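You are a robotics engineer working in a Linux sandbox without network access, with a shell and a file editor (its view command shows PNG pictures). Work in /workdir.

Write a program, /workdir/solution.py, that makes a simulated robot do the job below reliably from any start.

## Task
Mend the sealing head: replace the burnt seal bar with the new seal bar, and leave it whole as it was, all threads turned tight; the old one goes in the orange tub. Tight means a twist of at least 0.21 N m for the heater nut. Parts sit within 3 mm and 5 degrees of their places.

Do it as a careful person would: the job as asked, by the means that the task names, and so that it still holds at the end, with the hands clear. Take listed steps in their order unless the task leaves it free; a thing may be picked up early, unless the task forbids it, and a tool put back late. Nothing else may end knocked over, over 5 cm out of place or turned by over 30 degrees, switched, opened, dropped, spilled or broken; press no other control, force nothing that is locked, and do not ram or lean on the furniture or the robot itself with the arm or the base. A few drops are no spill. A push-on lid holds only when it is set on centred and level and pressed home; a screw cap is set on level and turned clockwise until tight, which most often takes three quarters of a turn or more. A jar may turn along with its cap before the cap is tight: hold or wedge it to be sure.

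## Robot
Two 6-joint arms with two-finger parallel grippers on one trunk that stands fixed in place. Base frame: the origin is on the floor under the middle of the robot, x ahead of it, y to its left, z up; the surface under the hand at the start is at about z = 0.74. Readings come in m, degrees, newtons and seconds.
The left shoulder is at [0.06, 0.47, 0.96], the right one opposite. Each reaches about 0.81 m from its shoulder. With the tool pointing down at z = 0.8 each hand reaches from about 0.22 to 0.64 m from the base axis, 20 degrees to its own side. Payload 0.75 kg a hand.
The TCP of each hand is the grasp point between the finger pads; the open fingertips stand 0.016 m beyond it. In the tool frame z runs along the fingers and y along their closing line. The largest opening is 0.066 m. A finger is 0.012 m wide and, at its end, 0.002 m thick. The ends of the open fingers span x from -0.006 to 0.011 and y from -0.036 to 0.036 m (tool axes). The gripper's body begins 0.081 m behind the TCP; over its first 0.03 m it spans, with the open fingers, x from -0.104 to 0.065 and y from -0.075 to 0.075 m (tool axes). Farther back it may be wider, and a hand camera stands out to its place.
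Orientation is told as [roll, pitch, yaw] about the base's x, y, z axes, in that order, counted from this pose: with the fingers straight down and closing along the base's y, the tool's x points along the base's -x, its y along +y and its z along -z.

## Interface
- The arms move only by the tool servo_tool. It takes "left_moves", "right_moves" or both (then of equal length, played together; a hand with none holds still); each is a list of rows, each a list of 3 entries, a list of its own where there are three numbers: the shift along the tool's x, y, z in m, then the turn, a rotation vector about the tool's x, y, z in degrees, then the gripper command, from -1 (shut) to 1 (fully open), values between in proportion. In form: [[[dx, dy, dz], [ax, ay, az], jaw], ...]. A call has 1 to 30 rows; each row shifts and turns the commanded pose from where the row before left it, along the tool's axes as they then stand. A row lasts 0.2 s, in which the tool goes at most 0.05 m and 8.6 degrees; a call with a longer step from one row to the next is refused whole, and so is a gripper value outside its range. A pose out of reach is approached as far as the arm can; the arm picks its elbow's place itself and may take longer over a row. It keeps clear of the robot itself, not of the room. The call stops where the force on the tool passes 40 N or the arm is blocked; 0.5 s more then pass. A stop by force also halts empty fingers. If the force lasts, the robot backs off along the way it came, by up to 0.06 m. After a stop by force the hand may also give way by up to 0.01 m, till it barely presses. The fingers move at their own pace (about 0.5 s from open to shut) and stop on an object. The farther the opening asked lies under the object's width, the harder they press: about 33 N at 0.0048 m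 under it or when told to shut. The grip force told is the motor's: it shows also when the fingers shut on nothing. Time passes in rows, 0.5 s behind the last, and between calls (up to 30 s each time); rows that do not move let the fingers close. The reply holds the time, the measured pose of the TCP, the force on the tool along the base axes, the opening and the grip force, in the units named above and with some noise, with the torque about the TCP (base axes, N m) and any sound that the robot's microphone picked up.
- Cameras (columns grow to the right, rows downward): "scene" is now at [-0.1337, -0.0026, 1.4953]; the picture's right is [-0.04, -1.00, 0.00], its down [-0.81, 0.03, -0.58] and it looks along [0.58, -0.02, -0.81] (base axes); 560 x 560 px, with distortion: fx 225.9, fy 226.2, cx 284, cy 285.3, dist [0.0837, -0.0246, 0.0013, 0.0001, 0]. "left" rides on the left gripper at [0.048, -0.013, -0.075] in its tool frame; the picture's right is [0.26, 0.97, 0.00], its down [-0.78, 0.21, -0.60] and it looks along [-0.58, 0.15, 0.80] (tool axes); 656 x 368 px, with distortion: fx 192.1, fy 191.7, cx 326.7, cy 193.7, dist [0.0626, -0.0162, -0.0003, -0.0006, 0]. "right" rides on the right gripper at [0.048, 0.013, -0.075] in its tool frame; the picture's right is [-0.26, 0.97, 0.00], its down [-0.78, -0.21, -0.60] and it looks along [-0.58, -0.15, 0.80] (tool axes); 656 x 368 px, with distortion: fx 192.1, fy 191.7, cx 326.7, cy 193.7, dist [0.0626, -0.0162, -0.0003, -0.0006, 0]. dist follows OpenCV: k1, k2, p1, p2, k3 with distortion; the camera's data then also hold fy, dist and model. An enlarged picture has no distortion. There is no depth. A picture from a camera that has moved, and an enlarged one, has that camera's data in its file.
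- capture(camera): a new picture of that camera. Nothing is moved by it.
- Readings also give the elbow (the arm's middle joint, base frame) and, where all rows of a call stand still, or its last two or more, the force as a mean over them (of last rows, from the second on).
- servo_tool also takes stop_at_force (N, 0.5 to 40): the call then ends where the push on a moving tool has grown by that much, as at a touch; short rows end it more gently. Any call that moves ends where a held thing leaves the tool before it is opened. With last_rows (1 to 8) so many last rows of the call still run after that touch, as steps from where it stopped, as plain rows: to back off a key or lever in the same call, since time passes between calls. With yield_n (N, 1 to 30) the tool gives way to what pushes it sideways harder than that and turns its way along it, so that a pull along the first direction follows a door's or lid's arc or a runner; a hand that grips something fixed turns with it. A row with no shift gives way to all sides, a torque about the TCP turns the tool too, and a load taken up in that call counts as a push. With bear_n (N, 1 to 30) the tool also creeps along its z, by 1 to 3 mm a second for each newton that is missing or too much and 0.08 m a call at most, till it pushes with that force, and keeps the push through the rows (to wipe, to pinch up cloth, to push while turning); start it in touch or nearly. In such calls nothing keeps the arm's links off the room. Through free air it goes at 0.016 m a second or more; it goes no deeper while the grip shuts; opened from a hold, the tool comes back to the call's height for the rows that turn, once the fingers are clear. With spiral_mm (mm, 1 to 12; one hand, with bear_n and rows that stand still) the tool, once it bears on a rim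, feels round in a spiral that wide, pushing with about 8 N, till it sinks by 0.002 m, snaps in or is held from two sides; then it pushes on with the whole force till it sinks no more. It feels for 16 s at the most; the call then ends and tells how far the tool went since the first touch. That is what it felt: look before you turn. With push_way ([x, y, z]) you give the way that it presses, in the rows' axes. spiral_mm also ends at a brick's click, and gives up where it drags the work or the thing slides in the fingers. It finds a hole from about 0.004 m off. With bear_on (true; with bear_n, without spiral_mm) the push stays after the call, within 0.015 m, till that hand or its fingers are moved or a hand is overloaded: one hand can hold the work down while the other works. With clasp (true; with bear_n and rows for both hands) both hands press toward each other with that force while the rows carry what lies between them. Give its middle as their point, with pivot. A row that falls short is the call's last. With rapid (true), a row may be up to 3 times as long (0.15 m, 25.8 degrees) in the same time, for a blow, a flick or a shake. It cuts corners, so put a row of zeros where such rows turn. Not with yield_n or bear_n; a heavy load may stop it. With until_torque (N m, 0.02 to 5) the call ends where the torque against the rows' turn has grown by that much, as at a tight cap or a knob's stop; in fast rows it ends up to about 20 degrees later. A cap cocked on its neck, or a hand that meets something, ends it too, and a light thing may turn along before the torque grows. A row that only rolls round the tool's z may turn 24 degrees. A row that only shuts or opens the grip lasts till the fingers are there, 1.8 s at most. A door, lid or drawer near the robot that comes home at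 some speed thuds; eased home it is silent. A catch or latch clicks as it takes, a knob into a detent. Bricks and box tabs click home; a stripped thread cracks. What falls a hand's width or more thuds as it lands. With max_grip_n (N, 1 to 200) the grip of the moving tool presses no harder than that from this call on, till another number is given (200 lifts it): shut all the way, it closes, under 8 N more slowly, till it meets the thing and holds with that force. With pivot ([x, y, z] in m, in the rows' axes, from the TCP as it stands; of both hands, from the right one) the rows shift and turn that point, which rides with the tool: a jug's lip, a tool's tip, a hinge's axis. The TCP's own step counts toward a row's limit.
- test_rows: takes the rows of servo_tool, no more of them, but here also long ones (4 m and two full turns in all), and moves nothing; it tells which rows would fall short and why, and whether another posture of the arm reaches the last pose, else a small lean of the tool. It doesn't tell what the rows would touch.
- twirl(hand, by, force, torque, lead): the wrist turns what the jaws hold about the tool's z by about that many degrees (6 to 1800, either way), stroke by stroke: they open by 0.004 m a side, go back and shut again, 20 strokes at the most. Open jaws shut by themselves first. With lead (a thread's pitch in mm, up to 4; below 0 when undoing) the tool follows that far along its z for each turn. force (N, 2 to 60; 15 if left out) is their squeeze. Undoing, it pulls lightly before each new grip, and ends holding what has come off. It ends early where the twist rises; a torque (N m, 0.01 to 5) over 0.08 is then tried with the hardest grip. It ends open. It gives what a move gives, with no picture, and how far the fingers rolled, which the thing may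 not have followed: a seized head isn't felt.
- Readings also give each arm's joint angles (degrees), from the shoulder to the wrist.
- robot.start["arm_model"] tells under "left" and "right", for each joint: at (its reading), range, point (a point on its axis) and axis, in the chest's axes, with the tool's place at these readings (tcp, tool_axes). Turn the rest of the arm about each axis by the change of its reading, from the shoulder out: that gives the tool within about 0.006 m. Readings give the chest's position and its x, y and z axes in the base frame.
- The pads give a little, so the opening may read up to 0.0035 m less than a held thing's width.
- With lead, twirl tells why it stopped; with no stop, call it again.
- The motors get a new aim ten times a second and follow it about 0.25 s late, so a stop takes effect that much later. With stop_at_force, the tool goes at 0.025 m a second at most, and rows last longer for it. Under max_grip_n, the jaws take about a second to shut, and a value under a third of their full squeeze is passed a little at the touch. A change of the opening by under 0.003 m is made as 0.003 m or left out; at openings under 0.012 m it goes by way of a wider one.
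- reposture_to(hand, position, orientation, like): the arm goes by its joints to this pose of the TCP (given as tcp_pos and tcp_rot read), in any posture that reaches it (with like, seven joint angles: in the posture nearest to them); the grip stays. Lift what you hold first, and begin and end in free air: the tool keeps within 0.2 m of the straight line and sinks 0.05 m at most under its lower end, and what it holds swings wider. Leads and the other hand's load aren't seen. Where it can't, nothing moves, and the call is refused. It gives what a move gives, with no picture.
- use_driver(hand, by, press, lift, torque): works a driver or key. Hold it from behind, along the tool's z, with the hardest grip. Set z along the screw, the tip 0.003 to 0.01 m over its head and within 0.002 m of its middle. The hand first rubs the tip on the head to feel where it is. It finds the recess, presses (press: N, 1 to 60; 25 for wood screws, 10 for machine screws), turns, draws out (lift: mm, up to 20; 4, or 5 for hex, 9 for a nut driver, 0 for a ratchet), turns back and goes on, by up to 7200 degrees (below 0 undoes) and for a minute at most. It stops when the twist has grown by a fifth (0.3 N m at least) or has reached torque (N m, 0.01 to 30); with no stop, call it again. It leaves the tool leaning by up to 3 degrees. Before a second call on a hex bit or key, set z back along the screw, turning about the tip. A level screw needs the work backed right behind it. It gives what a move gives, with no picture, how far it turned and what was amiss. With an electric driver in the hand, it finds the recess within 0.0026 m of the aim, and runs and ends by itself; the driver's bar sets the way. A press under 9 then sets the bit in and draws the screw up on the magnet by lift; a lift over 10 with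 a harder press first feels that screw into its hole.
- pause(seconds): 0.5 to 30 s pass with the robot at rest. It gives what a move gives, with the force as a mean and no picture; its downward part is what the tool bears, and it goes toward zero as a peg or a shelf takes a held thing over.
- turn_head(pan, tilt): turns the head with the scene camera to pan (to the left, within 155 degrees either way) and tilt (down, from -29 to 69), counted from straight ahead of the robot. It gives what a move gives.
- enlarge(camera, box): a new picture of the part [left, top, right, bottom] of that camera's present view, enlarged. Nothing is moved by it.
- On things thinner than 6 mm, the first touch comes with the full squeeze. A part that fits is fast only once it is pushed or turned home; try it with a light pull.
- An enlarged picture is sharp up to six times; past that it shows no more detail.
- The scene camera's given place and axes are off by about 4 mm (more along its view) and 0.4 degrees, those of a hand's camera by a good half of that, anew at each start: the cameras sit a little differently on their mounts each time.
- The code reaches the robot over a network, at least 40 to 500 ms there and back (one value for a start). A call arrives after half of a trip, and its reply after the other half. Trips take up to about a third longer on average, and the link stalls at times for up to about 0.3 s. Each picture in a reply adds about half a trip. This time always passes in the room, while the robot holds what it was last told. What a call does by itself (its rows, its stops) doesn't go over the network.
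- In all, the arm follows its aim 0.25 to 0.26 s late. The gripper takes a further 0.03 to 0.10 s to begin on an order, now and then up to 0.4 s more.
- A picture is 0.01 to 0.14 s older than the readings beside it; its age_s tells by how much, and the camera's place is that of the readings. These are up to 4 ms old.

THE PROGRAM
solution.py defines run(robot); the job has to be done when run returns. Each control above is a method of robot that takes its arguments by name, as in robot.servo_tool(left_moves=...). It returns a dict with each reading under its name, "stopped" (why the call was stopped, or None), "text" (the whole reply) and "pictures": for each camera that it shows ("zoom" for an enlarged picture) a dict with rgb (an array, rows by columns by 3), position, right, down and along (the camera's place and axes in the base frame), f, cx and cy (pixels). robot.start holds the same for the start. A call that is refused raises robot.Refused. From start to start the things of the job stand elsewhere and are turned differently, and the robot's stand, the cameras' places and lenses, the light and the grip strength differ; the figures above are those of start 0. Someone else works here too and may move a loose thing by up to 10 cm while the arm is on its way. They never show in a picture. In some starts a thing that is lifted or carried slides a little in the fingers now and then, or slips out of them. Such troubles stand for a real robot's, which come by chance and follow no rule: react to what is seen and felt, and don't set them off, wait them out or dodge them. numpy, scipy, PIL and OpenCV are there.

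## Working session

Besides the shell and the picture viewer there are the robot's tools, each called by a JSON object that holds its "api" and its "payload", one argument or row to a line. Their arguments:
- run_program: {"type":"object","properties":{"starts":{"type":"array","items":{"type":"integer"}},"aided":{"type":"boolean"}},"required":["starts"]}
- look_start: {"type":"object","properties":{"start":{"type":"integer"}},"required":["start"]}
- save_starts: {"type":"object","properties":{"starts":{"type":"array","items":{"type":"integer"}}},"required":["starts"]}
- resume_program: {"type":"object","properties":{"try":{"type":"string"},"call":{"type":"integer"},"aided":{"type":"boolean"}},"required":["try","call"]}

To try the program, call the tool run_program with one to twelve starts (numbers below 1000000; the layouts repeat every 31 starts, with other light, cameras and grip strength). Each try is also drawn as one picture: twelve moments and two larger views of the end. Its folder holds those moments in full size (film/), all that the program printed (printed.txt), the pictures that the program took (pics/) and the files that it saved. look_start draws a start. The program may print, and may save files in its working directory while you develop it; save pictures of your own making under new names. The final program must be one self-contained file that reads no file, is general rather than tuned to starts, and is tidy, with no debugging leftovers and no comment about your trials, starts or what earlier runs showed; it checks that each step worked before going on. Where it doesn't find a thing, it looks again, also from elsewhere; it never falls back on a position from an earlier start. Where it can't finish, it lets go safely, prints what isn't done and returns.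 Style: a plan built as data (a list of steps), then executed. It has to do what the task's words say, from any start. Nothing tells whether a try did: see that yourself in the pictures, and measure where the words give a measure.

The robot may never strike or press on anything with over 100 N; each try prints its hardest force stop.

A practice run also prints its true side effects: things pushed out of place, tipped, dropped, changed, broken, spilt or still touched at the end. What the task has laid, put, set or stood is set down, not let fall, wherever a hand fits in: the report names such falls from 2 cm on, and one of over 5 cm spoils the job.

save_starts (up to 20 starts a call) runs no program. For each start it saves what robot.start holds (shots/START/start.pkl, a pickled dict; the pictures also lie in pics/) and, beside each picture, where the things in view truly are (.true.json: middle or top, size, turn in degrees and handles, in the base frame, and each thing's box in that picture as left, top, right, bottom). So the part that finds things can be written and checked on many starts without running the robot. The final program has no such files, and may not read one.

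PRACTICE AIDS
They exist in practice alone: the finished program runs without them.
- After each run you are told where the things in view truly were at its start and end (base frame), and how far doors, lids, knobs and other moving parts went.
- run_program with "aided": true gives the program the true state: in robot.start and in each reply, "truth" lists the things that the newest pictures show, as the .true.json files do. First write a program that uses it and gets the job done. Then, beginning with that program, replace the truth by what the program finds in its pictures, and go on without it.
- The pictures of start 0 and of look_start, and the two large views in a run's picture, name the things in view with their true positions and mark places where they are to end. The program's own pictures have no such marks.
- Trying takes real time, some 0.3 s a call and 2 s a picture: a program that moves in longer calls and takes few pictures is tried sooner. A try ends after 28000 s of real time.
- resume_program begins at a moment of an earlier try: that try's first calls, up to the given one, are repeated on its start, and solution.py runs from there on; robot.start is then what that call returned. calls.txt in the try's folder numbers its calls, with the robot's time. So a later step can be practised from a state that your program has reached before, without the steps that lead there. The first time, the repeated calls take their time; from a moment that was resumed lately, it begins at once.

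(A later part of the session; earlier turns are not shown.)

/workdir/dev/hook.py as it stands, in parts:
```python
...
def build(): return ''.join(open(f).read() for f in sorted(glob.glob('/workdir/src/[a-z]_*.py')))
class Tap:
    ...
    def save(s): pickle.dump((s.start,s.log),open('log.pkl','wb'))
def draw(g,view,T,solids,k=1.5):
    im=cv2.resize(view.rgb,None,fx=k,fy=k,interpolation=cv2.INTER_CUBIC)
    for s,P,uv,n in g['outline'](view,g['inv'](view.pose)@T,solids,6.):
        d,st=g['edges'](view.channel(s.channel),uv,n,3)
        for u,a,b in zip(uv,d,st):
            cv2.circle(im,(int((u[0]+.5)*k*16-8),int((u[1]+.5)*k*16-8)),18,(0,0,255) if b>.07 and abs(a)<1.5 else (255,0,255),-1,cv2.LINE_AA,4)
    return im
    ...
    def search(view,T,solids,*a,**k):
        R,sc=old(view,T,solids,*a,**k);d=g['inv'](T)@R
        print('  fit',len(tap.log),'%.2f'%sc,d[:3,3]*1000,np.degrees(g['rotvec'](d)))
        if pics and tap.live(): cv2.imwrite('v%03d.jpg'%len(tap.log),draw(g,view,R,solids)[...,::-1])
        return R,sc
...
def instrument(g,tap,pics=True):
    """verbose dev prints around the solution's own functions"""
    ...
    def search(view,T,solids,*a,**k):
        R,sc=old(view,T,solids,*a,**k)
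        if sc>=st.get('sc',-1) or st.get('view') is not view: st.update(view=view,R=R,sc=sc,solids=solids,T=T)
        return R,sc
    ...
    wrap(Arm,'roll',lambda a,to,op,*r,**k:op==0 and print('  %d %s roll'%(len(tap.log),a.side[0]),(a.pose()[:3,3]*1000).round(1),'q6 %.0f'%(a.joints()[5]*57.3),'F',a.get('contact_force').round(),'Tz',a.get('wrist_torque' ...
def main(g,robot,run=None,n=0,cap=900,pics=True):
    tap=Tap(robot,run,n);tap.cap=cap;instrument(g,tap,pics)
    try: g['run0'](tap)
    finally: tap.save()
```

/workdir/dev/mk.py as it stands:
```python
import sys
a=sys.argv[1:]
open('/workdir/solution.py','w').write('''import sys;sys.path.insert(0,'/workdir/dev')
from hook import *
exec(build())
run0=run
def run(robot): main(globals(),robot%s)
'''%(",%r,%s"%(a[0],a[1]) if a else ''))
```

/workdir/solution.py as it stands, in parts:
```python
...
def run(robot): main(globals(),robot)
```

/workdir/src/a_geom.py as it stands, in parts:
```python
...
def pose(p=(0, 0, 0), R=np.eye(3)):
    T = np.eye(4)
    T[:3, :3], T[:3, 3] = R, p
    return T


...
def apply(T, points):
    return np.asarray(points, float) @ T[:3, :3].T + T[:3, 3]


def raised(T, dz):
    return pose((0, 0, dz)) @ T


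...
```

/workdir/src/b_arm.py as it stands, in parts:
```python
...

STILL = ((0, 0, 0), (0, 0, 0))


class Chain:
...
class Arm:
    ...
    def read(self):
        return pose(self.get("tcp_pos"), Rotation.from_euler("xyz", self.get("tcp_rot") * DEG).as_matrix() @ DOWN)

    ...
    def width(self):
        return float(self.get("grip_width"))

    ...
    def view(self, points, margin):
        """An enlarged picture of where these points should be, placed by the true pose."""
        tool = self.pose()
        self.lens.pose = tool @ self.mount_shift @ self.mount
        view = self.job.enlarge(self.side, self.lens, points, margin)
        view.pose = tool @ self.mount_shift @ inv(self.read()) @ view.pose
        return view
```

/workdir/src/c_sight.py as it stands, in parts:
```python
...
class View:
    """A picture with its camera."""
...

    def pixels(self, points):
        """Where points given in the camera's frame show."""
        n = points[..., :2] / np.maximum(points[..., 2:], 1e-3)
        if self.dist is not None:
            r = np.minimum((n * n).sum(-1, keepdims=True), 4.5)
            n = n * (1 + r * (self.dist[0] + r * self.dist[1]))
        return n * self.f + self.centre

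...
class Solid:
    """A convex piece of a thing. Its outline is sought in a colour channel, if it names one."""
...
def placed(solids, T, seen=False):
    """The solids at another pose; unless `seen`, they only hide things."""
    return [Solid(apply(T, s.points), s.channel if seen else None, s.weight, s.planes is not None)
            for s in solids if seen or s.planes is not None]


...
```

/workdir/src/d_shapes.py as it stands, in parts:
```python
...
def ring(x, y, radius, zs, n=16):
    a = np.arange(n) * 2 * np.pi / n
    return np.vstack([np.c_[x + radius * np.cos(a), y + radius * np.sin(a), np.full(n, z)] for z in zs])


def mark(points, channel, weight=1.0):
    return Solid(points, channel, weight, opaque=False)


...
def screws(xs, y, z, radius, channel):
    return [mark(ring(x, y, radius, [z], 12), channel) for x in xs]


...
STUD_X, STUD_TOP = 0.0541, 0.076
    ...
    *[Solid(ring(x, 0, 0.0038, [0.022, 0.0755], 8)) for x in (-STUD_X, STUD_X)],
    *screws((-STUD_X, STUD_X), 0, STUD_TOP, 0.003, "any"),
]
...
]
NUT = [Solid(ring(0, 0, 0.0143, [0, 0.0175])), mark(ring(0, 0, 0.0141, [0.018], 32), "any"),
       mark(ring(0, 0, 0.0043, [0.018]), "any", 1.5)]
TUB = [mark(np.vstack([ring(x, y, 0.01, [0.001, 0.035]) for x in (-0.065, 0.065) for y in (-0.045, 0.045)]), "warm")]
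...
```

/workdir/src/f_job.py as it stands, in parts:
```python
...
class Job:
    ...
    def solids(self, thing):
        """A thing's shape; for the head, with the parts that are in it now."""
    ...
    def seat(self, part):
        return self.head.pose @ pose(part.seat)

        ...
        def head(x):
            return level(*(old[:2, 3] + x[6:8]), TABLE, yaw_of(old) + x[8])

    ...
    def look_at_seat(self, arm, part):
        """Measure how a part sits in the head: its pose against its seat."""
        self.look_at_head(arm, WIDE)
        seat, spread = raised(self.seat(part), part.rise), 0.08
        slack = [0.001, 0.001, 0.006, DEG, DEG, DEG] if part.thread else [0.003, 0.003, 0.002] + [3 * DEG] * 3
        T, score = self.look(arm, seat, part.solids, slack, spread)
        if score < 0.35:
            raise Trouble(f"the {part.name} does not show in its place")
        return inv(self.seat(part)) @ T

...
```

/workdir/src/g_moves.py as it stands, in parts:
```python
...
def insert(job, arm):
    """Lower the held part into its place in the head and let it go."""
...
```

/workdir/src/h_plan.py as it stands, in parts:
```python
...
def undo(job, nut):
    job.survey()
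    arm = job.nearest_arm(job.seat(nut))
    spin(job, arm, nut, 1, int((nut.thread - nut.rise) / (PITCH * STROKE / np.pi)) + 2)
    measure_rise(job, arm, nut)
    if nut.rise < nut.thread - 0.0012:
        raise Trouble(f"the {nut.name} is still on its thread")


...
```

```bash
cd /workdir && cat runs/020_start0/printed.txt | head -90; ls runs/019_start0; python3 - <<'E'
import pickle
st,L=pickle.load(open('runs/020_start0/log.pkl','rb'))
print(L[74][1]); p=L[74][2]['pictures']['zoom']; print({k:(v if k!='rgb' else v.shape) for k,v in p.items()})
for t in L[74][2]['truth']: print(t)
E
```

```text
measure the hand cameras
  1 l mv [282. 440. 949.] e [ 1.5  0.4 -0.6 -0.2  0.  -0.4] F [ 6. -1.  1.] w 0.066
  3 r mv [ 282. -437.  948.] e [ 2.2  2.6 -1.6  0.6 -0.2  0.2] F [6. 0. 2.] w 0.066
clear the workplace
  7 locate new bar 1.27 [389. 342. 740.]
draw the head between the arms
  8 l mv [453.  89. 895.] e [-0.6 -0.8  2.6  0.1 -0.1  0.2] F [-8. 10. -1.] w 0.0389
  9 see head 0.75 [ 3.6 -6.2 -2.1] [-0.7  3.1 -1.2]
  10 l mv [450.  87. 845.] e [-0.4 -1.8  2.9 -0.2  0.   0.2] F [ 1. -0.  2.] w 0.0389
  11 see head 0.77 [ 0.   0.4 -0. ] [-0.1  0.1 -0. ]
  12 l mv [450.  87. 806.] e [-0.6 -0.5  1.4  0.1 -0.1  0.1] F [ 1. -2.  4.] w 0.0389
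  12 l st [450.  87. 806.] e [-0.6 -0.5  1.4  0.1 -0.1  0.1] F [ 1. -2.  4.] w 0.0389
  19 l mv [356.  -5. 852.] e [ 0.7  0.9 -4.5  0.1  0.1  0. ] F [ 2. -1. -5.] w 0.0396
  20 see head 0.67 [ 1.1  2.6 -1.5] [0.3 0.6 0.5]
undo the left nut
  21 l mv [355.  -7. 870.] e [ 0.1 -1.2  0.3 -0.1 -0.  -0. ] F [-0.  0. -4.] w 0.0396
  22 l mv [279. 439. 948.] e [-0.8 -1.  -2.  -0.5  0.2 -0.2] F [ 6. -2. -2.] w 0.0396
  26 l mv [389.  41. 890.] e [ 1.2  2.6 -2.6  0.3 -0.1  0.4] F [-7. 10. -1.] w 0.0396
  27 see head 0.70 [0.8 0.3 0.9] [ 0.4 -0.1  0.3]
  28 l mv [387.  38. 855.] e [ 0.8 -1.6  0.8  0.3 -0.2  0.2] F [ 1. -2.  2.] w 0.0396
  29 see head 0.70 [-0.6  0.4  0.1] [0.  0.5 0. ]
  30 l mv [385.  38. 826.] e [-0.6 -0.5  1.3 -0.4 -0.1 -0.2] F [ 1. -1.  2.] w 0.0396
  30 l st [385.  38. 826.] e [-0.6 -0.5  1.3 -0.4 -0.1 -0.2] F [ 1. -1.  2.] w 0.0396
  34 l roll [388.   43.7 826.1] q6 164 F [-5.  8.  3.] Tz -0.04 w 0.0281 
  37 l mv [388.  44. 823.] e [-0.3  0.9 -1.9 -0.  -0.  -0.6] F [-4.  4.  0.] w 0.0383
  39 l roll [385.1  48.4 821.8] q6 164 F [-6.  8.  5.] Tz -0.07 w 0.0284 
  43 l roll [385.4  46.8 827.4] q6 164 F [-0. -2.  0.] Tz -0.01 w 0.0284 
  46 l mv [387.  46. 828.] e [ 0.6 -0.6  1.5 -0.2 -0.1 -0.5] F [-0. -1.  3.] w 0.0383
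  48 l roll [386.3  44.8 830.1] q6 164 F [-2.  2. -4.] Tz 0.0 w 0.0281 
  51 l mv [388.  44. 830.] e [ 0.3  0.2  2.  -0.1 -0.1 -0.3] F [ 2. -1.  2.] w 0.0383
  53 l roll [386.4  44.1 830.7] q6 164 F [-3.  5. -1.] Tz -0.05 w 0.0284 
  56 l mv [389.  43. 830.] e [ 0.7 -0.7  2.  -0.2 -0.2 -0.7] F [ 1. -1.  3.] w 0.0383
  58 l roll [389.5  40.8 832.1] q6 164 F [ 1. -1. -6.] Tz -0.01 w 0.0274 
  61 l mv [388.  42. 828.] e [-0.7  1.3 -1.4  0.4  0.3 -0.5] F [-7.  8.  0.] w 0.0383
  63 l roll [388.5  44.2 828.4] q6 164 F [-4.  9. -7.] Tz -0.09 w 0.0281 
  66 l mv [389.  43. 831.] e [ 0.1 -0.4  1.9 -0.1  0.  -0.5] F [ 1. -2.  2.] w 0.0383
  68 l roll [389.6  42.  833.5] q6 165 F [-0.  1. -1.] Tz -0.03 w 0.0281 
  71 l mv [390.  41. 861.] e [ 0.4 -0.2  1.2  0.2  0.2 -0.1] F [ 0. -1. -4.] w 0.038
  73 l mv [385.  38. 859.] e [ 0.2 -0.9  3.8 -0.3 -0.3  0. ] F [ 5. -7. -2.] w 0.038
  74 see head 0.73 [-3.7 -2.8  0.3] [0.1 0.4 1.9]
  75 seat left nut rise 7.0 0.16 [-0.   0.8 -0.5] [-0.2 -0.  -0. ]
Traceback (most recent call last):
  File "solution.py", line 5, in run
    def run(robot): main(globals(),robot)
                    ~~~~^^^^^^^^^^^^^^^^^
  File "/workdir/dev/hook.py", line 91, in main
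    try: g['run0'](tap)
         ~~~~~~~~~^^^^^
  File "<string>", line 1201, in run
  File "<string>", line 1126, in undo
  File "<string>", line 1043, in measure_rise
  File "/workdir/dev/hook.py", line 71, in w
    try: return f(self,*a,**k)
                ~^^^^^^^^^^^^^
  File "<string>", line 836, in look_at_seat
<run_path>.Trouble: the left nut does not show in its place
calls.txt
film
film.png
log.pkl
pics
printed.txt
solution.py
v012.jpg
v014.jpg
v023.jpg
v030.jpg
v032.jpg
v072.jpg
{'camera': 'left', 'box': [273, 98, 367, 189]}
{'position': array([0.4004, 0.0737, 0.9352]), 'right': array([ 0.8608, -0.5076,  0.0366]), 'down': array([-0.4422, -0.7104,  0.5475]), 'along': array([-0.2519, -0.4875, -0.836 ]), 'f': 797.7, 'cx': 355.4, 'cy': 392.5, 'age_s': 0.045, 'rgb': (373, 656, 3)}
{'name': 'head carrier', 'centre': [0.346, 0.003, 0.778], 'size': [0.17, 0.096, 0.076], 'yaw': -131.0, 'tilt': 0, 'foot_top_z': [0.74, 0.816]}
{'name': 'new seal bar', 'centre': [0.374, 0.334, 0.758], 'size': [0.06, 0.024, 0.02], 'yaw': -7.0, 'tilt': 0, 'foot_top_z': [0.748, 0.768]}
{'name': 'heater block', 'centre': [0.346, 0.003, 0.795], 'size': [0.14, 0.03, 0.026], 'yaw': -131.0, 'tilt': 0, 'foot_top_z': [0.782, 0.808]}
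{'name': 'heater nut', 'centre': [0.382, 0.043, 0.816], 'size': [0.029, 0.029, 0.018], 'yaw': -164.0, 'tilt': 0, 'foot_top_z': [0.807, 0.825]}
{'name': 'heater nut', 'centre': [0.311, -0.038, 0.809], 'size': [0.029, 0.029, 0.018], 'yaw': -131.0, 'tilt': 0, 'foot_top_z': [0.8, 0.818]}
{'name': 'burnt seal bar', 'centre': [0.346, 0.002, 0.772], 'size': [0.06, 0.024, 0.02], 'yaw': -131.0, 'tilt': 0, 'foot_top_z': [0.762, 0.782]}
{'name': 'orange tub', 'top': [0.469, -0.193, 0.743], 'size': [0.13, 0.09], 'yaw': -61.0}
{'name': 'orange tub', 'centre': [0.469, -0.193, 0.757], 'size': [0.15, 0.11, 0.035], 'yaw': -61.0, 'tilt': 0, 'foot_top_z': [0.74, 0.775]}
{'name': 'leaflet', 'centre': [0.72, 0.081, 0.873], 'size': [0.42, 0.193, 0.265], 'yaw': -84.0, 'tilt': 0, 'foot_top_z': [0.74, 1.005]}
{'name': 'repair kit board', 'centre': [0.397, 0.381, 0.744], 'size': [0.28, 0.26, 0.008], 'yaw': -83.0, 'tilt': 0, 'foot_top_z': [0.74, 0.748]}
```

```bash
cd /workdir && python3 - <<'E'
import re
p='src/c_sight.py';s=open(p).read()
s=s.replace('''    def pixels(self, points):
        """Where points given''','''    def shrink(self, factor):
        size = np.round(self.size * factor).astype(int)
        self.rgb = cv2.resize(self.rgb, tuple(map(int, size)), interpolation=cv2.INTER_AREA)
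        self.f, self.centre = self.f * size / self.size, (self.centre + 0.5) * size / self.size - 0.5
        self.size = size

    def pixels(self, points):
        """Where points given''')
open(p,'w').write(s)
p='src/b_arm.py';s=open(p).read()
s=s.replace('''        view.pose = tool @ self.mount_shift @ inv(self.read()) @ view.pose
''','''        view.pose = tool @ self.mount_shift @ inv(self.read()) @ view.pose
        view.shrink(min(1, apply(inv(view.pose), points)[:, 2].mean() / view.f[0] / FINEST))
''')
s=s.replace('''STILL = ((0, 0, 0), (0, 0, 0))
''','''STILL = ((0, 0, 0), (0, 0, 0))
FINEST = 0.0003          # the size of a pixel on a thing; finer pictures only add knurls and grain
''')
open(p,'w').write(s)
E
cat > dev/rp.py <<'E'
"""offline replay: python3 dev/rp.py RUN N [from]  (writes overlays to /tmp/rp)"""
import sys;sys.path.insert(0,'/workdir/dev')
from hook import *
os.makedirs('/tmp/rp',exist_ok=True);os.chdir('/tmp/rp')
for f in glob.glob('v*.jpg'): os.remove(f)
exec(build())
tap=Tap(None,sys.argv[1],int(sys.argv[2]));tap.live=lambda:True;tap.cap=int(sys.argv[2])-1
instrument(globals(),tap,True)
try: run(tap)
except (SystemExit,Trouble,AssertionError) as e: print('END',repr(e))
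E
python3 dev/rp.py 020 75 | grep -v "mv\|roll\| st "
```

```text
measure the hand cameras
clear the workplace
  7 locate new bar 1.27 [389. 342. 740.]
draw the head between the arms
  9 see head 0.77 [ 3.8 -6.2 -2.3] [-0.7  3.  -1.2]
  11 see head 0.77 [0.1 0.4 0.1] [ 0.   0.1 -0.1]
  20 see head 0.70 [ 1.1  2.6 -1.4] [0.3 0.4 0.5]
undo the left nut
  27 see head 0.71 [0.9 0.1 0.5] [0.4 0.  0.3]
  29 see head 0.71 [-0.5  0.5  0.1] [0.1 0.5 0. ]
  74 see head 0.69 [-3.8 -2.9  0.3] [0.  0.4 2. ]
  75 seat left nut rise 7.0 0.20 [-0.1  0.3 -0.4] [-0.1 -0.1  0. ]
END Trouble('the left nut does not show in its place')
```

```bash
cd /workdir && python3 -c "
import cv2
im=cv2.imread('/tmp/rp/v075.jpg');cv2.imwrite('/tmp/a.png',cv2.resize(im,None,fx=3,fy=3,interpolation=cv2.INTER_CUBIC));print(im.shape)"
```

```text
(215, 378, 3)
```

View /tmp/a.png

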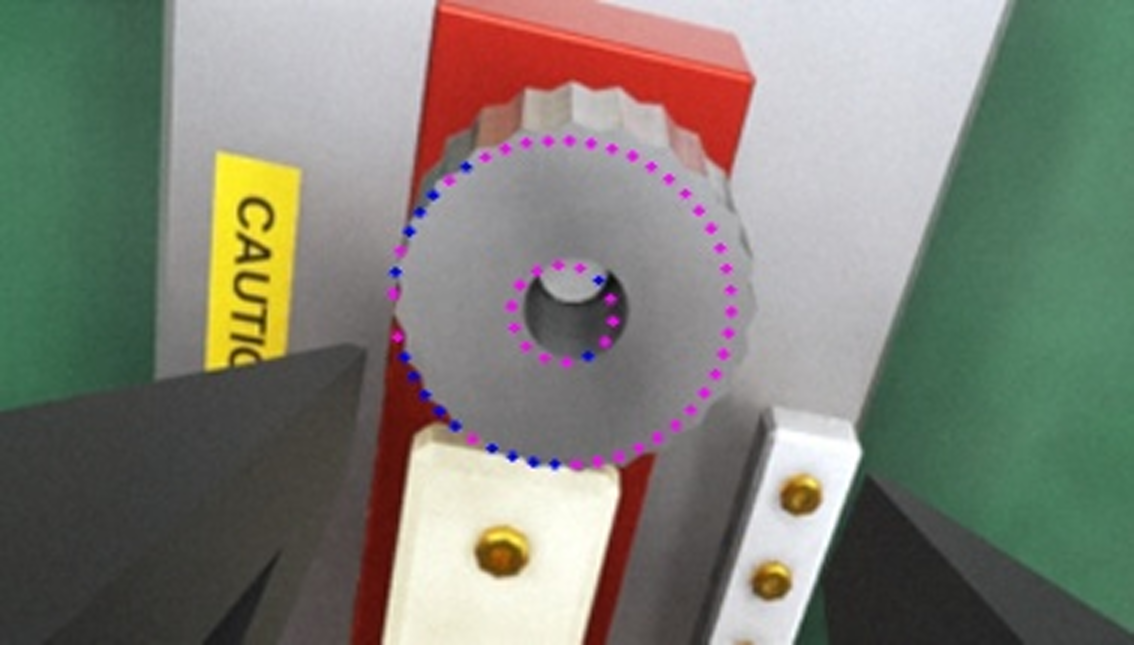

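```bash
cd /workdir && cat > dev/st.py <<'E'
"""offline state after replaying RUN up to call N: from st import *; job,tap=state(RUN,N)"""
import sys;sys.path.insert(0,'/workdir/dev')
from hook import *
exec(build())
VIEWS={}
def state(r,n):
    tap=Tap(None,r,n);tap.live=lambda:False;tap.cap=n-1;jobs=[]
    init=Job.__init__;view=Arm.view
    def i2(s,*a): jobs.append(s);init(s,*a)
    def v2(s,*a):
        v=view(s,*a);VIEWS[len(tap.log)]=(v,s.pose(),s.held,s.width(),s.job.head.pose);return v
    Job.__init__=i2;Arm.view=v2
    o=sys.stdout;sys.stdout=open(os.devnull,'w');tap.out=sys.stdout
    try: run(tap)
    except (SystemExit,Trouble,AssertionError) as e: print('END',repr(e),file=o)
    sys.stdout=o;Job.__init__=init;Arm.view=view
    return jobs[0],tap
class G: pass
me=sys.modules[__name__].__dict__
def pic(name,*items,k=3):
    ims=[draw(me,v,T,s,k)[...,::-1] for v,T,s in items]
    h=max(i.shape[0] for i in ims)
    cv2.imwrite(name,np.hstack([np.pad(i,((0,h-i.shape[0]),(0,4),(0,0))) for i in ims]))
E
cat > /tmp/t.py <<'E'
import sys;sys.path.insert(0,'/workdir/dev')
from st import *
job,tap=state('020',75)
v=VIEWS[75][0];print(v.pose[:3,3]*1000,job.head.pose[:3,3]*1000)
nut=job.things['left nut']
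T,sc=fit(v,job.head.pose,job.solids(job.head),[.005]*3+[.03]*3);print(sc,gap(T,job.head.pose)*1000)
S=raised(job.seat(nut),.007)
R,sc=search(v,S,nut.solids,[.005,.005,.01,.01,.01,.01],.08);print(sc,(inv(S)@R)[:3,3]*1000)
pic('/tmp/a.png',(v,job.head.pose,job.solids(job.head)),(v,R,nut.solids),k=2.4)
v=VIEWS[74][0]
pic('/tmp/b.png',(v,job.head.pose,job.solids(job.head)),k=2)
E
python3 /tmp/t.py
```

```text
END Trouble('the left nut does not show in its place')
[407.39  81.27 934.72] [347.33   2.28 740.  ]
0.5863137609344907 [-0.01  0.01 -0.28  1.1   0.77  1.84]
0.4458036149830319 [-1.77  1.08  2.91]
```

View /tmp/a.png

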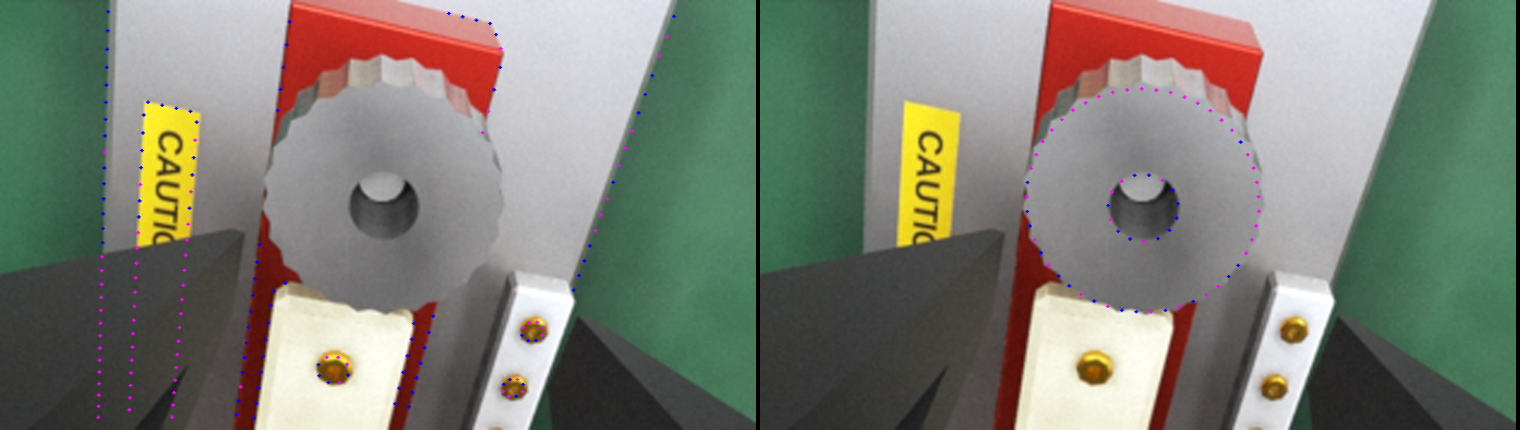

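View /tmp/b.png

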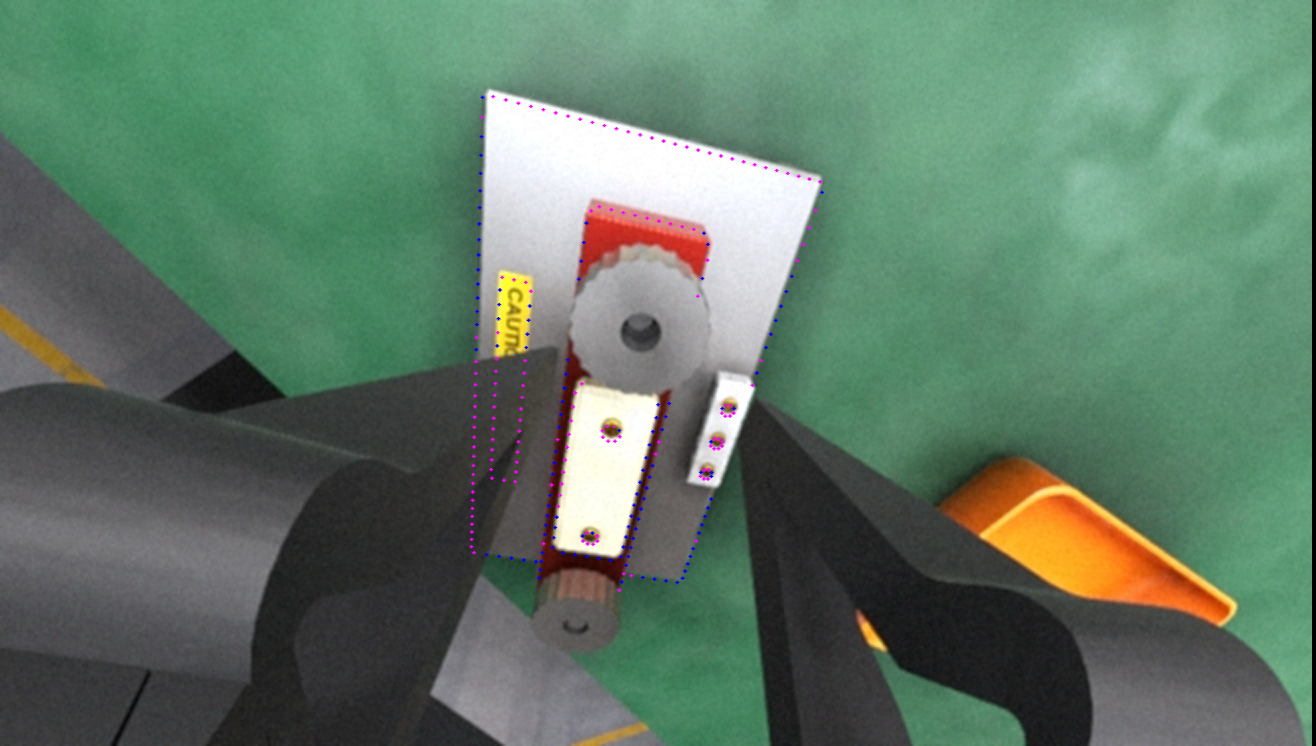

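```bash
cd /workdir && cat > /tmp/t.py <<'E'
import sys;sys.path.insert(0,'/workdir/dev')
from st import *
job,tap=state('020',75)
v=VIEWS[75][0]
big=View(tap.log[74][2]['pictures']['zoom']);big.pose=v.pose
H=job.head.pose
S=[mark(ring(-STUD_X,0,.003,[.076],32),'any'),mark(ring(-STUD_X,0,.0043,[.085],32),'any'),mark(ring(-STUD_X,0,.0145,[.085],32),'any'),mark(ring(-STUD_X,0,.0145,[.067],32),'any')]
pic('/tmp/a.png',(big,H,S+job.solids(job.head)[:6]+placed(BLOCK,pose((0,0,.042)),True)),k=2)
print(apply(inv(H),v.pose[:3,3])*1000)
E
python3 /tmp/t.py; cat dev/ba.py dev/model.py
```

```text
END Trouble('the left nut does not show in its place')
[-99.05  -6.04 194.72]
import sys;sys.path.insert(0,'/workdir/dev')
from exp import *
from vis import *
def ba(Z,Ms,model,G,free,Rs=(6,5,4,3,3,2.5),blockers=None,skip=()):
    G=dict(G);Ms=list(Ms);c=np.array([0,0,.04])
    for R in Rs:
        S=model(G);dV=[]
        for k in free:
            g=dict(G);g[k]+=1e-6;dV.append([(b.V-a.V)/1e-6 for a,b in zip(S,model(g))])
        n=len(free);N=n+6*len(Z);A=np.zeros((N,N));b=np.zeros(N);tot=[]
        for i,v in enumerate(Z):
            if i in skip: continue
            ms=measure(v,Ms[i],S,R,3.,blockers[i] if blockers else ())
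            if not ms: continue
            P,nn,y,w=[np.concatenate([m[k] for m in ms]) for k in('P','n','x','w')]
            res=lambda M,P:((v.proj(ap(M,P))-y)*nn).sum(1);r=res(Ms[i],P)
            J=[(res(Ms[i],P+1e-6*np.concatenate([d[m['k']][m['a']]*(1-m['t'][:,None])+d[m['k']][m['b']]*m['t'][:,None] for m in ms]))-r)/1e-6 for d in dV]
            J+=[(res(nudge(Ms[i],1e-6*e,c),P)-r)/1e-6 for e in np.eye(6)]
            J=np.array(J).T;ww=w/(1+(r/(R/2))**2)**2;ix=np.r_[np.arange(n),n+6*i+np.arange(6)]
            A[np.ix_(ix,ix)]+=J.T@(J*ww[:,None]);b[ix]+=J.T@(ww*r);tot.append(r[w>.2])
        x=-np.linalg.solve(A+np.eye(N)*np.r_[np.ones(n)*1e4,np.tile([1e4]*3+[100]*3,len(Z))],b)
        for j,k in enumerate(free): G[k]+=x[j]
        for i in range(len(Z)): Ms[i]=nudge(Ms[i],x[n+6*i:n+6*i+6],c)
        print(R,'median px',round(np.median(abs(np.concatenate(tot))),3))
    print({k:round(float(G[k])*1000,2) for k in G})
    return G,Ms
from vis import *
G=dict(cx=.085,cy=.048,cz=.0205,lz=.0221,lx=.04,ly0=-.0405,ly1=-.0315,bx=.07,by=.0148,bz0=.042,bz1=.06,px=.0303,py=.0113,pz=.0682,pc=.002,sx=.02,sz=.069,sr=.0026,nx=.054,nz=.078,hr=.0042,tx=.014,ty=.04,tz=.032,tr=.0023)
def model(g):
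    g=type('g',(),g);S=[]
    S.append(Solid(box_pts([-g.cx,-g.cy,g.cz-.0001],[g.cx,g.cy,g.cz]),'notgreen',.15,False))
    S.append(Solid(box_pts([-g.lx,g.ly0,g.lz],[g.lx,g.ly1,g.lz+.0001]),'yellow',1,False))
    S.append(Solid(box_pts([-g.bx,-g.by,g.bz0],[g.bx,g.by,g.bz1]),'red'))
    S.append(Solid(box_pts([-g.px,-g.py,.06],[g.px,g.py,g.pz],g.pc),'notred',.5))
    for s in(-1,1):
        S.append(Solid(ring(s*g.sx,0,g.sr,[g.sz],12),'yellow',1,False))
        S.append(Solid(ring(s*g.nx,0,g.hr,[g.nz],16),'dark',1,False))
        S.append(Solid(ring(s*g.nx,0,.0145,[.06,.0775],16)))
    for s in(-1,0,1): S.append(Solid(ring(s*g.tx,g.ty,g.tr,[g.tz],12),'yellow',1,False))
    S.append(Solid(box_pts([-.021,.034,.022],[.021,.046,.031])))
    return S
```

View /tmp/a.png

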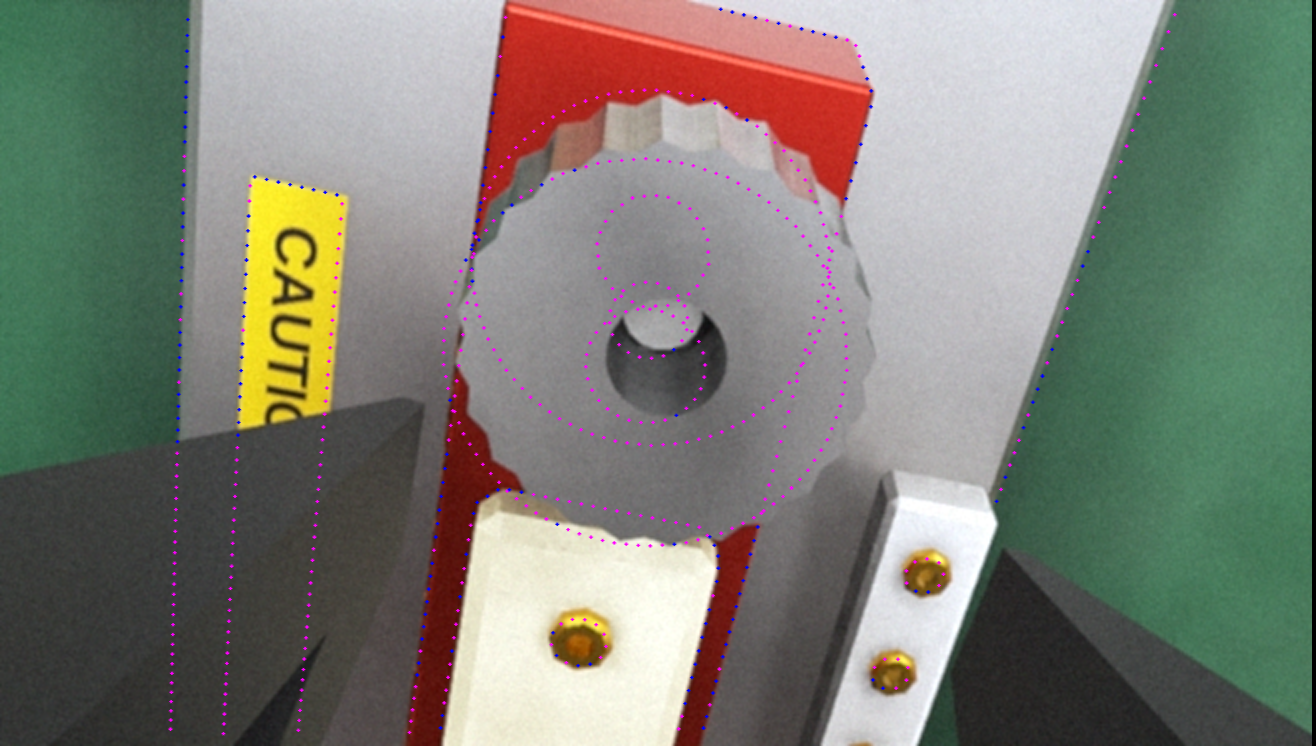

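```bash
cd /workdir && cat > /tmp/t.py <<'E'
import sys;sys.path.insert(0,'/workdir/dev')
from st import *
job,tap=state('020',75)
v0=VIEWS[75][0]
nut=job.things['left nut']
S=raised(job.seat(nut),.007)
out=[]
for fin in(.0003,.0004,.0005):
  v=View(tap.log[74][2]['pictures']['zoom']);v.pose=v0.pose;v.shrink(.112/v.f[0]/fin)
  for r in(.0143,.0146,.0149):
    N=[Solid(ring(0,0,r,[0,.018],32),'any'),mark(ring(0,0,r,[.018],32),'any',.3),mark(ring(0,0,.0043,[.018]),'any',1.5)]
    R,sc=search(v,S,N,[.002,.002,.006,.01,.01,.01],.08);print(fin,r,'%.2f'%sc,(inv(S)@R)[:3,3]*1000)
    if r==.0146: out.append((v,R,N))
pic('/tmp/a.png',*out,k=2)
E
python3 /tmp/t.py
```

```text
END Trouble('the left nut does not show in its place')
0.0003 0.0143 0.44 [-0.06  1.1  -0.28]
0.0003 0.0146 0.47 [-0.48  1.29 -0.52]
0.0003 0.0149 0.42 [-0.53  1.37 -0.83]
0.0004 0.0143 0.55 [-0.05  1.1  -0.51]
0.0004 0.0146 0.55 [-0.19  1.32 -0.86]
0.0004 0.0149 0.47 [-0.33  1.37 -1.23]
0.0005 0.0143 0.51 [-0.11  1.13 -0.36]
0.0005 0.0146 0.58 [ 0.15  1.32 -1.44]
0.0005 0.0149 0.50 [-0.1   1.44 -1.63]
```

View /tmp/a.png

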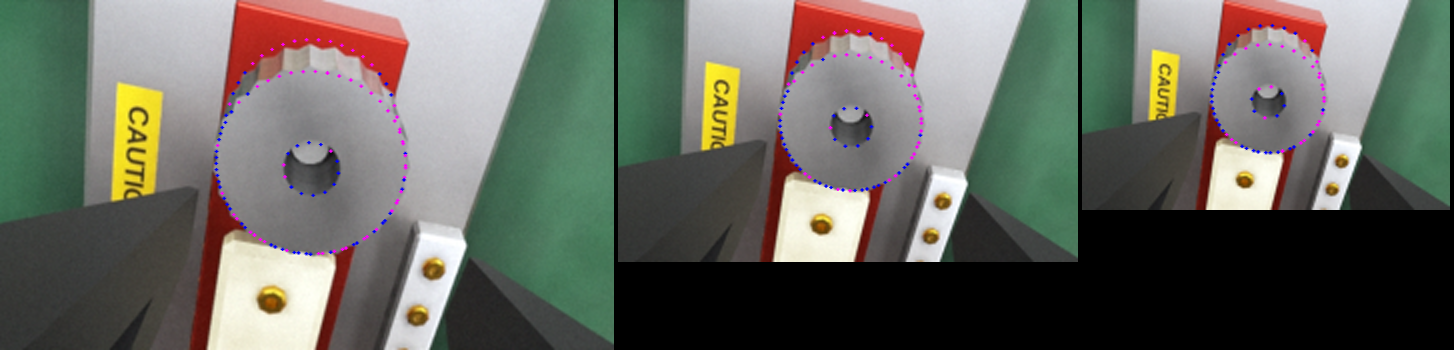

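```bash
cd /workdir && python3 - <<'E'
p='src/d_shapes.py';s=open(p).read()
s=s.replace('''NUT = [Solid(ring(0, 0, 0.0143, [0, 0.0175])), mark(ring(0, 0, 0.0141, [0.018], 32), "any"),
       mark(ring(0, 0, 0.0043, [0.018]), "any", 1.5)]''','''NUT = [Solid(ring(0, 0, 0.0143, [0.0005, 0.018], 24), "any"), mark(ring(0, 0, 0.0142, [0.018], 24), "any", 0.3),
       mark(ring(0, 0, 0.0043, [0.018]), "any", 2.0)]''')
s=s.replace('''*screws((-STUD_X, STUD_X), 0, STUD_TOP, 0.003, "any"),''','''*[mark(ring(x, 0, 0.003, [STUD_TOP]), "any", 2.0) for x in (-STUD_X, STUD_X)],''')
open(p,'w').write(s)
p='src/b_arm.py';s=open(p).read()
s=s.replace('FINEST = 0.0003 ','FINEST = 0.0004 ')
open(p,'w').write(s)
p='src/f_job.py';s=open(p).read()
s=s.replace('[0.001, 0.001, 0.006, DEG, DEG, DEG]','[0.002, 0.002, 0.006, DEG, DEG, DEG]')
open(p,'w').write(s)
p='src/h_plan.py';s=open(p).read()
s=s.replace('nut.thread - 0.0012','nut.thread - 0.003')
open(p,'w').write(s)
E
python3 dev/rp.py 020 75 | grep -v "mv\|roll\| st "; python3 dev/mk.py 020 75
```

```text
measure the hand cameras
clear the workplace
  7 locate new bar 1.27 [389. 342. 740.]
draw the head between the arms
  9 see head 0.80 [ 3.8 -6.3 -2.5] [-0.8  3.  -1.3]
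  11 see head 0.77 [0.1 0.3 0. ] [ 0.1 -0.  -0. ]
  20 see head 0.70 [ 1.1  2.6 -1.4] [0.4 0.2 0.5]
undo the left nut
  27 see head 0.74 [ 0.1 -0.2  1.1] [ 0.2 -0.1  0.2]
  29 see head 0.70 [ 0.3  0.4 -0.3] [0.1 0.2 0.1]
END Trouble('the left nut is not between the fingers')
```

{"api": "resume_program", "payload": {
  "try": "020_start0",
  "call": 75,
  "aided": true
}}

```text
start 0: the program crashed; ended at 166 s after 0 calls; force stops 0; side effects: none; picture: runs/021_start0/film.png
truly, at the start (base frame, m): head carrier middle [0.444, 0.085, 0.778], turned -135.0 degrees; new seal bar middle [0.374, 0.334, 0.758], turned -7.0 degrees; heater block middle [0.444, 0.085, 0.795], turned -135.0 degrees; heater nut middle [0.482, 0.123, 0.809], turned -135.0 degrees; heater nut middle [0.405, 0.047, 0.809], turned -135.0 degrees; burnt seal bar middle [0.444, 0.085, 0.772], turned -135.0 degrees; orange tub top [0.469, -0.193, 0.743], turned -61.0 degrees; orange tub middle [0.469, -0.193, 0.757], turned -61.0 degrees; repair kit board middle [0.397, 0.381, 0.744], turned -83.0 degrees; leaflet middle [0.72, 0.081, 0.873], turned -84.0 degrees
truly, at the end (base frame, m): head carrier middle [0.346, 0.003, 0.778], turned -131.0 degrees; new seal bar middle [0.374, 0.334, 0.758], turned -7.0 degrees; heater block middle [0.346, 0.003, 0.795], turned -131.0 degrees; heater nut middle [0.382, 0.043, 0.816], turned -164.0 degrees; heater nut middle [0.311, -0.038, 0.809], turned -131.0 degrees; burnt seal bar middle [0.346, 0.002, 0.772], turned -131.0 degrees; orange tub top [0.469, -0.193, 0.743], turned -61.0 degrees; orange tub middle [0.469, -0.193, 0.757], turned -61.0 degrees; leaflet middle [0.72, 0.081, 0.873], turned -84.0 degrees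; repair kit board middle [0.397, 0.381, 0.744], turned -83.0 degrees
Traceback (most recent call last):
  File "solution.py", line 5, in run
    def run(robot): main(globals(),robot,'020',75)
                    ~~~~^^^^^^^^^^^^^^^^^^^^^^^^^^
  File "/workdir/dev/hook.py", line 91, in main
    try: g['run0'](tap)
         ~~~~~~~~~^^^^^
  File "<string>", line 1209, in run
  File "<string>", line 1133, in undo
  File "<string>", line 1039, in spin
  File "<string>", line 906, in check_width
<run_path>.Trouble: the left nut is not between the fingers
```

```bash
cd /workdir && wc -l runs/021_start0/calls.txt; python3 - <<'E'
p='dev/hook.py';s=open(p).read()
i=s.index('def main(')
s=s[:i]+'''ARM=['command','opening','offsets','lags','mount','mount_shift','sighted','held'];THING=['rise','fitted','pose']
def snapshot(job):
    import copy
    return copy.deepcopy(dict(arms={k:({n:getattr(a,n) for n in ARM},a.load and a.load.name) for k,a in job.arms.items()},
        things={k:{n:v for n,v in vars(t).items() if n in THING or n in('tight','spot')} for k,t in job.things.items()},
        job={n:v for n,v in vars(job).items() if n not in('robot','arms','lens','things','head','tub','chart')}))
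def restore(job,S):
    for k,(d,load) in S['arms'].items(): vars(job.arms[k]).update(d);job.arms[k].load=load and job.things[load]
    for k,d in S['things'].items(): vars(job.things[k]).update(d)
    vars(job).update(S['job'])
def main(g,robot,run=None,step=0,last=99,pics=True):
    tap=Tap(robot);C={};plan=list(g['PLAN'])
    if run:
        d=glob.glob(f'/workdir/runs/{run}*')[0];C={k:v for k,v in pickle.load(open(d+'/ck.pkl','rb')).items() if k<=step}
        tap.start,L=pickle.load(open(d+'/log.pkl','rb'));tap.log=[(a,b,c if isinstance(c,str) else {k:v for k,v in c.items() if k!='pictures'}) for a,b,c in L[:C[step][0]]]
        init=g['Job'].__init__
        def i2(s,r): init(s,r);restore(s,C[step][1])
        g['Job'].__init__=i2
    def tagged(k,action):
        first=[1]
        def f(job,*a):
            if first: first.pop();C[k]=(len(tap.log),snapshot(job));print(' [step %d call %d t %s]'%(k,len(tap.log),job.reading['time_s']))
            action(job,*a)
            if k==last: C[k+1]=(len(tap.log),snapshot(job));print(' [step %d call %d]'%(k+1,len(tap.log)))
        return f
    g['PLAN'][:]=[(w,tagged(k,a),*n) for k,(w,a,*n) in enumerate(plan)][step:last+1]
    instrument(g,tap,pics)
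    try: g['run0'](tap)
    finally: tap.save();pickle.dump(C,open('ck.pkl','wb'))
'''
open(p,'w').write(s)
open('dev/mk.py','w').write('''import sys,glob,pickle
a=sys.argv[1:]+[None]*3
run=None if a[0] in(None,'-') else a[0];step=int(a[1] or 0);last=int(a[2] or 99)
open('/workdir/solution.py','w').write("""import sys;sys.path.insert(0,'/workdir/dev')
from hook import *
exec(build())
run0=run
def run(robot): main(globals(),robot,%r,%d,%d)
"""%(run,step,last))
if run:
    d=glob.glob(f'/workdir/runs/{run}*')[0];print('resume',d.split('/')[-1],'call',pickle.load(open(d+'/ck.pkl','rb'))[step][0])
''')
E
python3 dev/mk.py; cat solution.py
```

```text
75 runs/021_start0/calls.txt
import sys;sys.path.insert(0,'/workdir/dev')
from hook import *
exec(build())
run0=run
def run(robot): main(globals(),robot,None,0,99)
```

{"api": "run_program", "payload": {
  "starts": [0],
  "aided": true
}}

```text
start 0: the program crashed; ended at 571 s after 292 calls; force stops 0; side effects: w sealer nut1 is still touched; picture: runs/022_start0/film.png
truly, at the start (base frame, m): head carrier middle [0.444, 0.085, 0.778], turned -135.0 degrees; new seal bar middle [0.374, 0.334, 0.758], turned -7.0 degrees; heater block middle [0.444, 0.085, 0.795], turned -135.0 degrees; heater nut middle [0.482, 0.123, 0.809], turned -135.0 degrees; heater nut middle [0.405, 0.047, 0.809], turned -135.0 degrees; burnt seal bar middle [0.444, 0.085, 0.772], turned -135.0 degrees; orange tub top [0.469, -0.193, 0.743], turned -61.0 degrees; orange tub middle [0.469, -0.193, 0.757], turned -61.0 degrees; repair kit board middle [0.397, 0.381, 0.744], turned -83.0 degrees; leaflet middle [0.72, 0.081, 0.873], turned -84.0 degrees
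truly, at the end (base frame, m): head carrier middle [0.353, -0.007, 0.778], turned -140.0 degrees; new seal bar middle [0.353, -0.007, 0.772], turned -140.0 degrees; heater block middle [0.353, -0.008, 0.795], turned -140.0 degrees; heater nut middle [0.406, 0.191, 0.749], turned -95.0 degrees; heater nut middle [0.312, -0.041, 0.817], turned -15.0 degrees; burnt seal bar middle [0.467, -0.192, 0.754], turned -61.0 degrees; orange tub top [0.469, -0.193, 0.743], turned -61.0 degrees; orange tub middle [0.469, -0.193, 0.757], turned -61.0 degrees; repair kit board middle [0.397, 0.381, 0.744], turned -83.0 degrees; leaflet middle [0.72, 0.081, 0.873], turned -84.0 degrees
! [353.  -6. 805.] e [ 0.1 -0.3  4.1 -0.1 -0.2 -0. ] F [-1. -3. 11.] w 0.0294
  264 r mv [353.  -4. 838.] e [ 0.9  1.3  1.4  0.1 -0.2  0. ] F [ 1. -0. -5.] w 0.0396
  265 see head 0.81 [-0.1  0.1  0.5] [-0.6  0.4  0. ]
  266 seat heater block rise 0.0 0.78 [ 0.2  0.3 -0.4] [ 0.2 -0.3 -0.1]
set the right nut on its stud
 [step 11 call 266 t 525.7]
  267 r mv [353.  -6. 871.] e [ 0.4  0.2  0.9  0.3 -0.2 -0. ] F [-0. -1. -4.] w 0.0396
  268 r mv [ 282. -440.  948.] e [ 1.7  0.4 -2.1  0.2  0.1  0.2] F [6. 2. 0.] w 0.0396
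  271 locate right nut 1.02 [ 321. -196.  742.]
  272 r mv [ 321. -194.  849.] e [-0.1  1.9  0.1  0.1 -0.3 -0.4] F [-4. -5.  1.] w 0.0485
  273 see right nut 0.62 [-4.2  5.9  2.9] [ 0.3 -0.5  1.2]
  274 r mv [ 328. -197.  795.] e [-0.1 -0.6 -1.5 -0.3  0.2  0.1] F [0. 1. 4.] w 0.0485
  275 see right nut 0.75 [ 0.   0.6 -0.3] [-0.5  0.6 -0. ]
  276 r mv [ 328. -198.  767.] e [-0.8 -1.   0.3 -0.1  0.2  0.1] F [2. 2. 2.] w 0.0485
  277 r st [ 328. -197.  766.] e [ 0.1 -0.2 -0.6  0.3 -0.1  0.1] F [2. 1. 3.] w 0.0485
  279 r mv [ 328. -199.  858.] e [ 0.2 -0.7  1.7  0.1 -0.2 -0.2] F [-2. -0. -6.] w 0.0281
  280 load 0.59 [-0.9  1.2  1.6] [-0.   0.2 -0. ]
      held [-1.4  1.2 22.5] tilt 0.2
  281 r mv [310. -45. 858.] e [-1.3 -2.1 -0.  -0.4  0.2 -0.3] F [-5. -8. -1.] w 0.0281
  282 see head 0.86 [-0.8  0.7 -0.6] [-0.1  0.5 -0.2]
  283 r mv [309. -46. 845.] e [-1.5 -0.7 -0.8 -0.4 -0.1  0.2] F [1. 2. 2.] w 0.0281
  284 load 0.58 [ 1.   0.  -0.1] [-0.  -0.2 -0. ]
      held [-0.6  1.2 22.4] tilt 0.0
  285 see head 0.79 [-0.3  0.1 -0.2] [-0.1  0.2 -0. ]
  291 r st [312. -46. 843.] e [ 1.  -0.6 -0.5  0.2 -0.5  0.3] F [ 4.  3. 10.] w 0.0281
  292 r mv! [310. -45. 834.] e [-0.7  0.2  6.9  0.4 -0.6  0.1] F [-3. -9. 12.] w 0.0281
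Traceback (most recent call last):
  File "solution.py", line 5, in run
    def run(robot): main(globals(),robot,None,0,99)
                    ~~~~^^^^^^^^^^^^^^^^^^^^^^^^^^^
  File "/workdir/dev/hook.py", line 116, in main
    try: g['run0'](tap)
         ~~~~~~~~~^^^^^
  File "<string>", line 1209, in run
  File "/workdir/dev/hook.py", line 111, in f
    action(job,*a)
    ~~~~~~^^^^^^^^
  File "<string>", line 1168, in put_on
  File "<string>", line 1014, in insert
<run_path>.Trouble: the right nut does not go home
```

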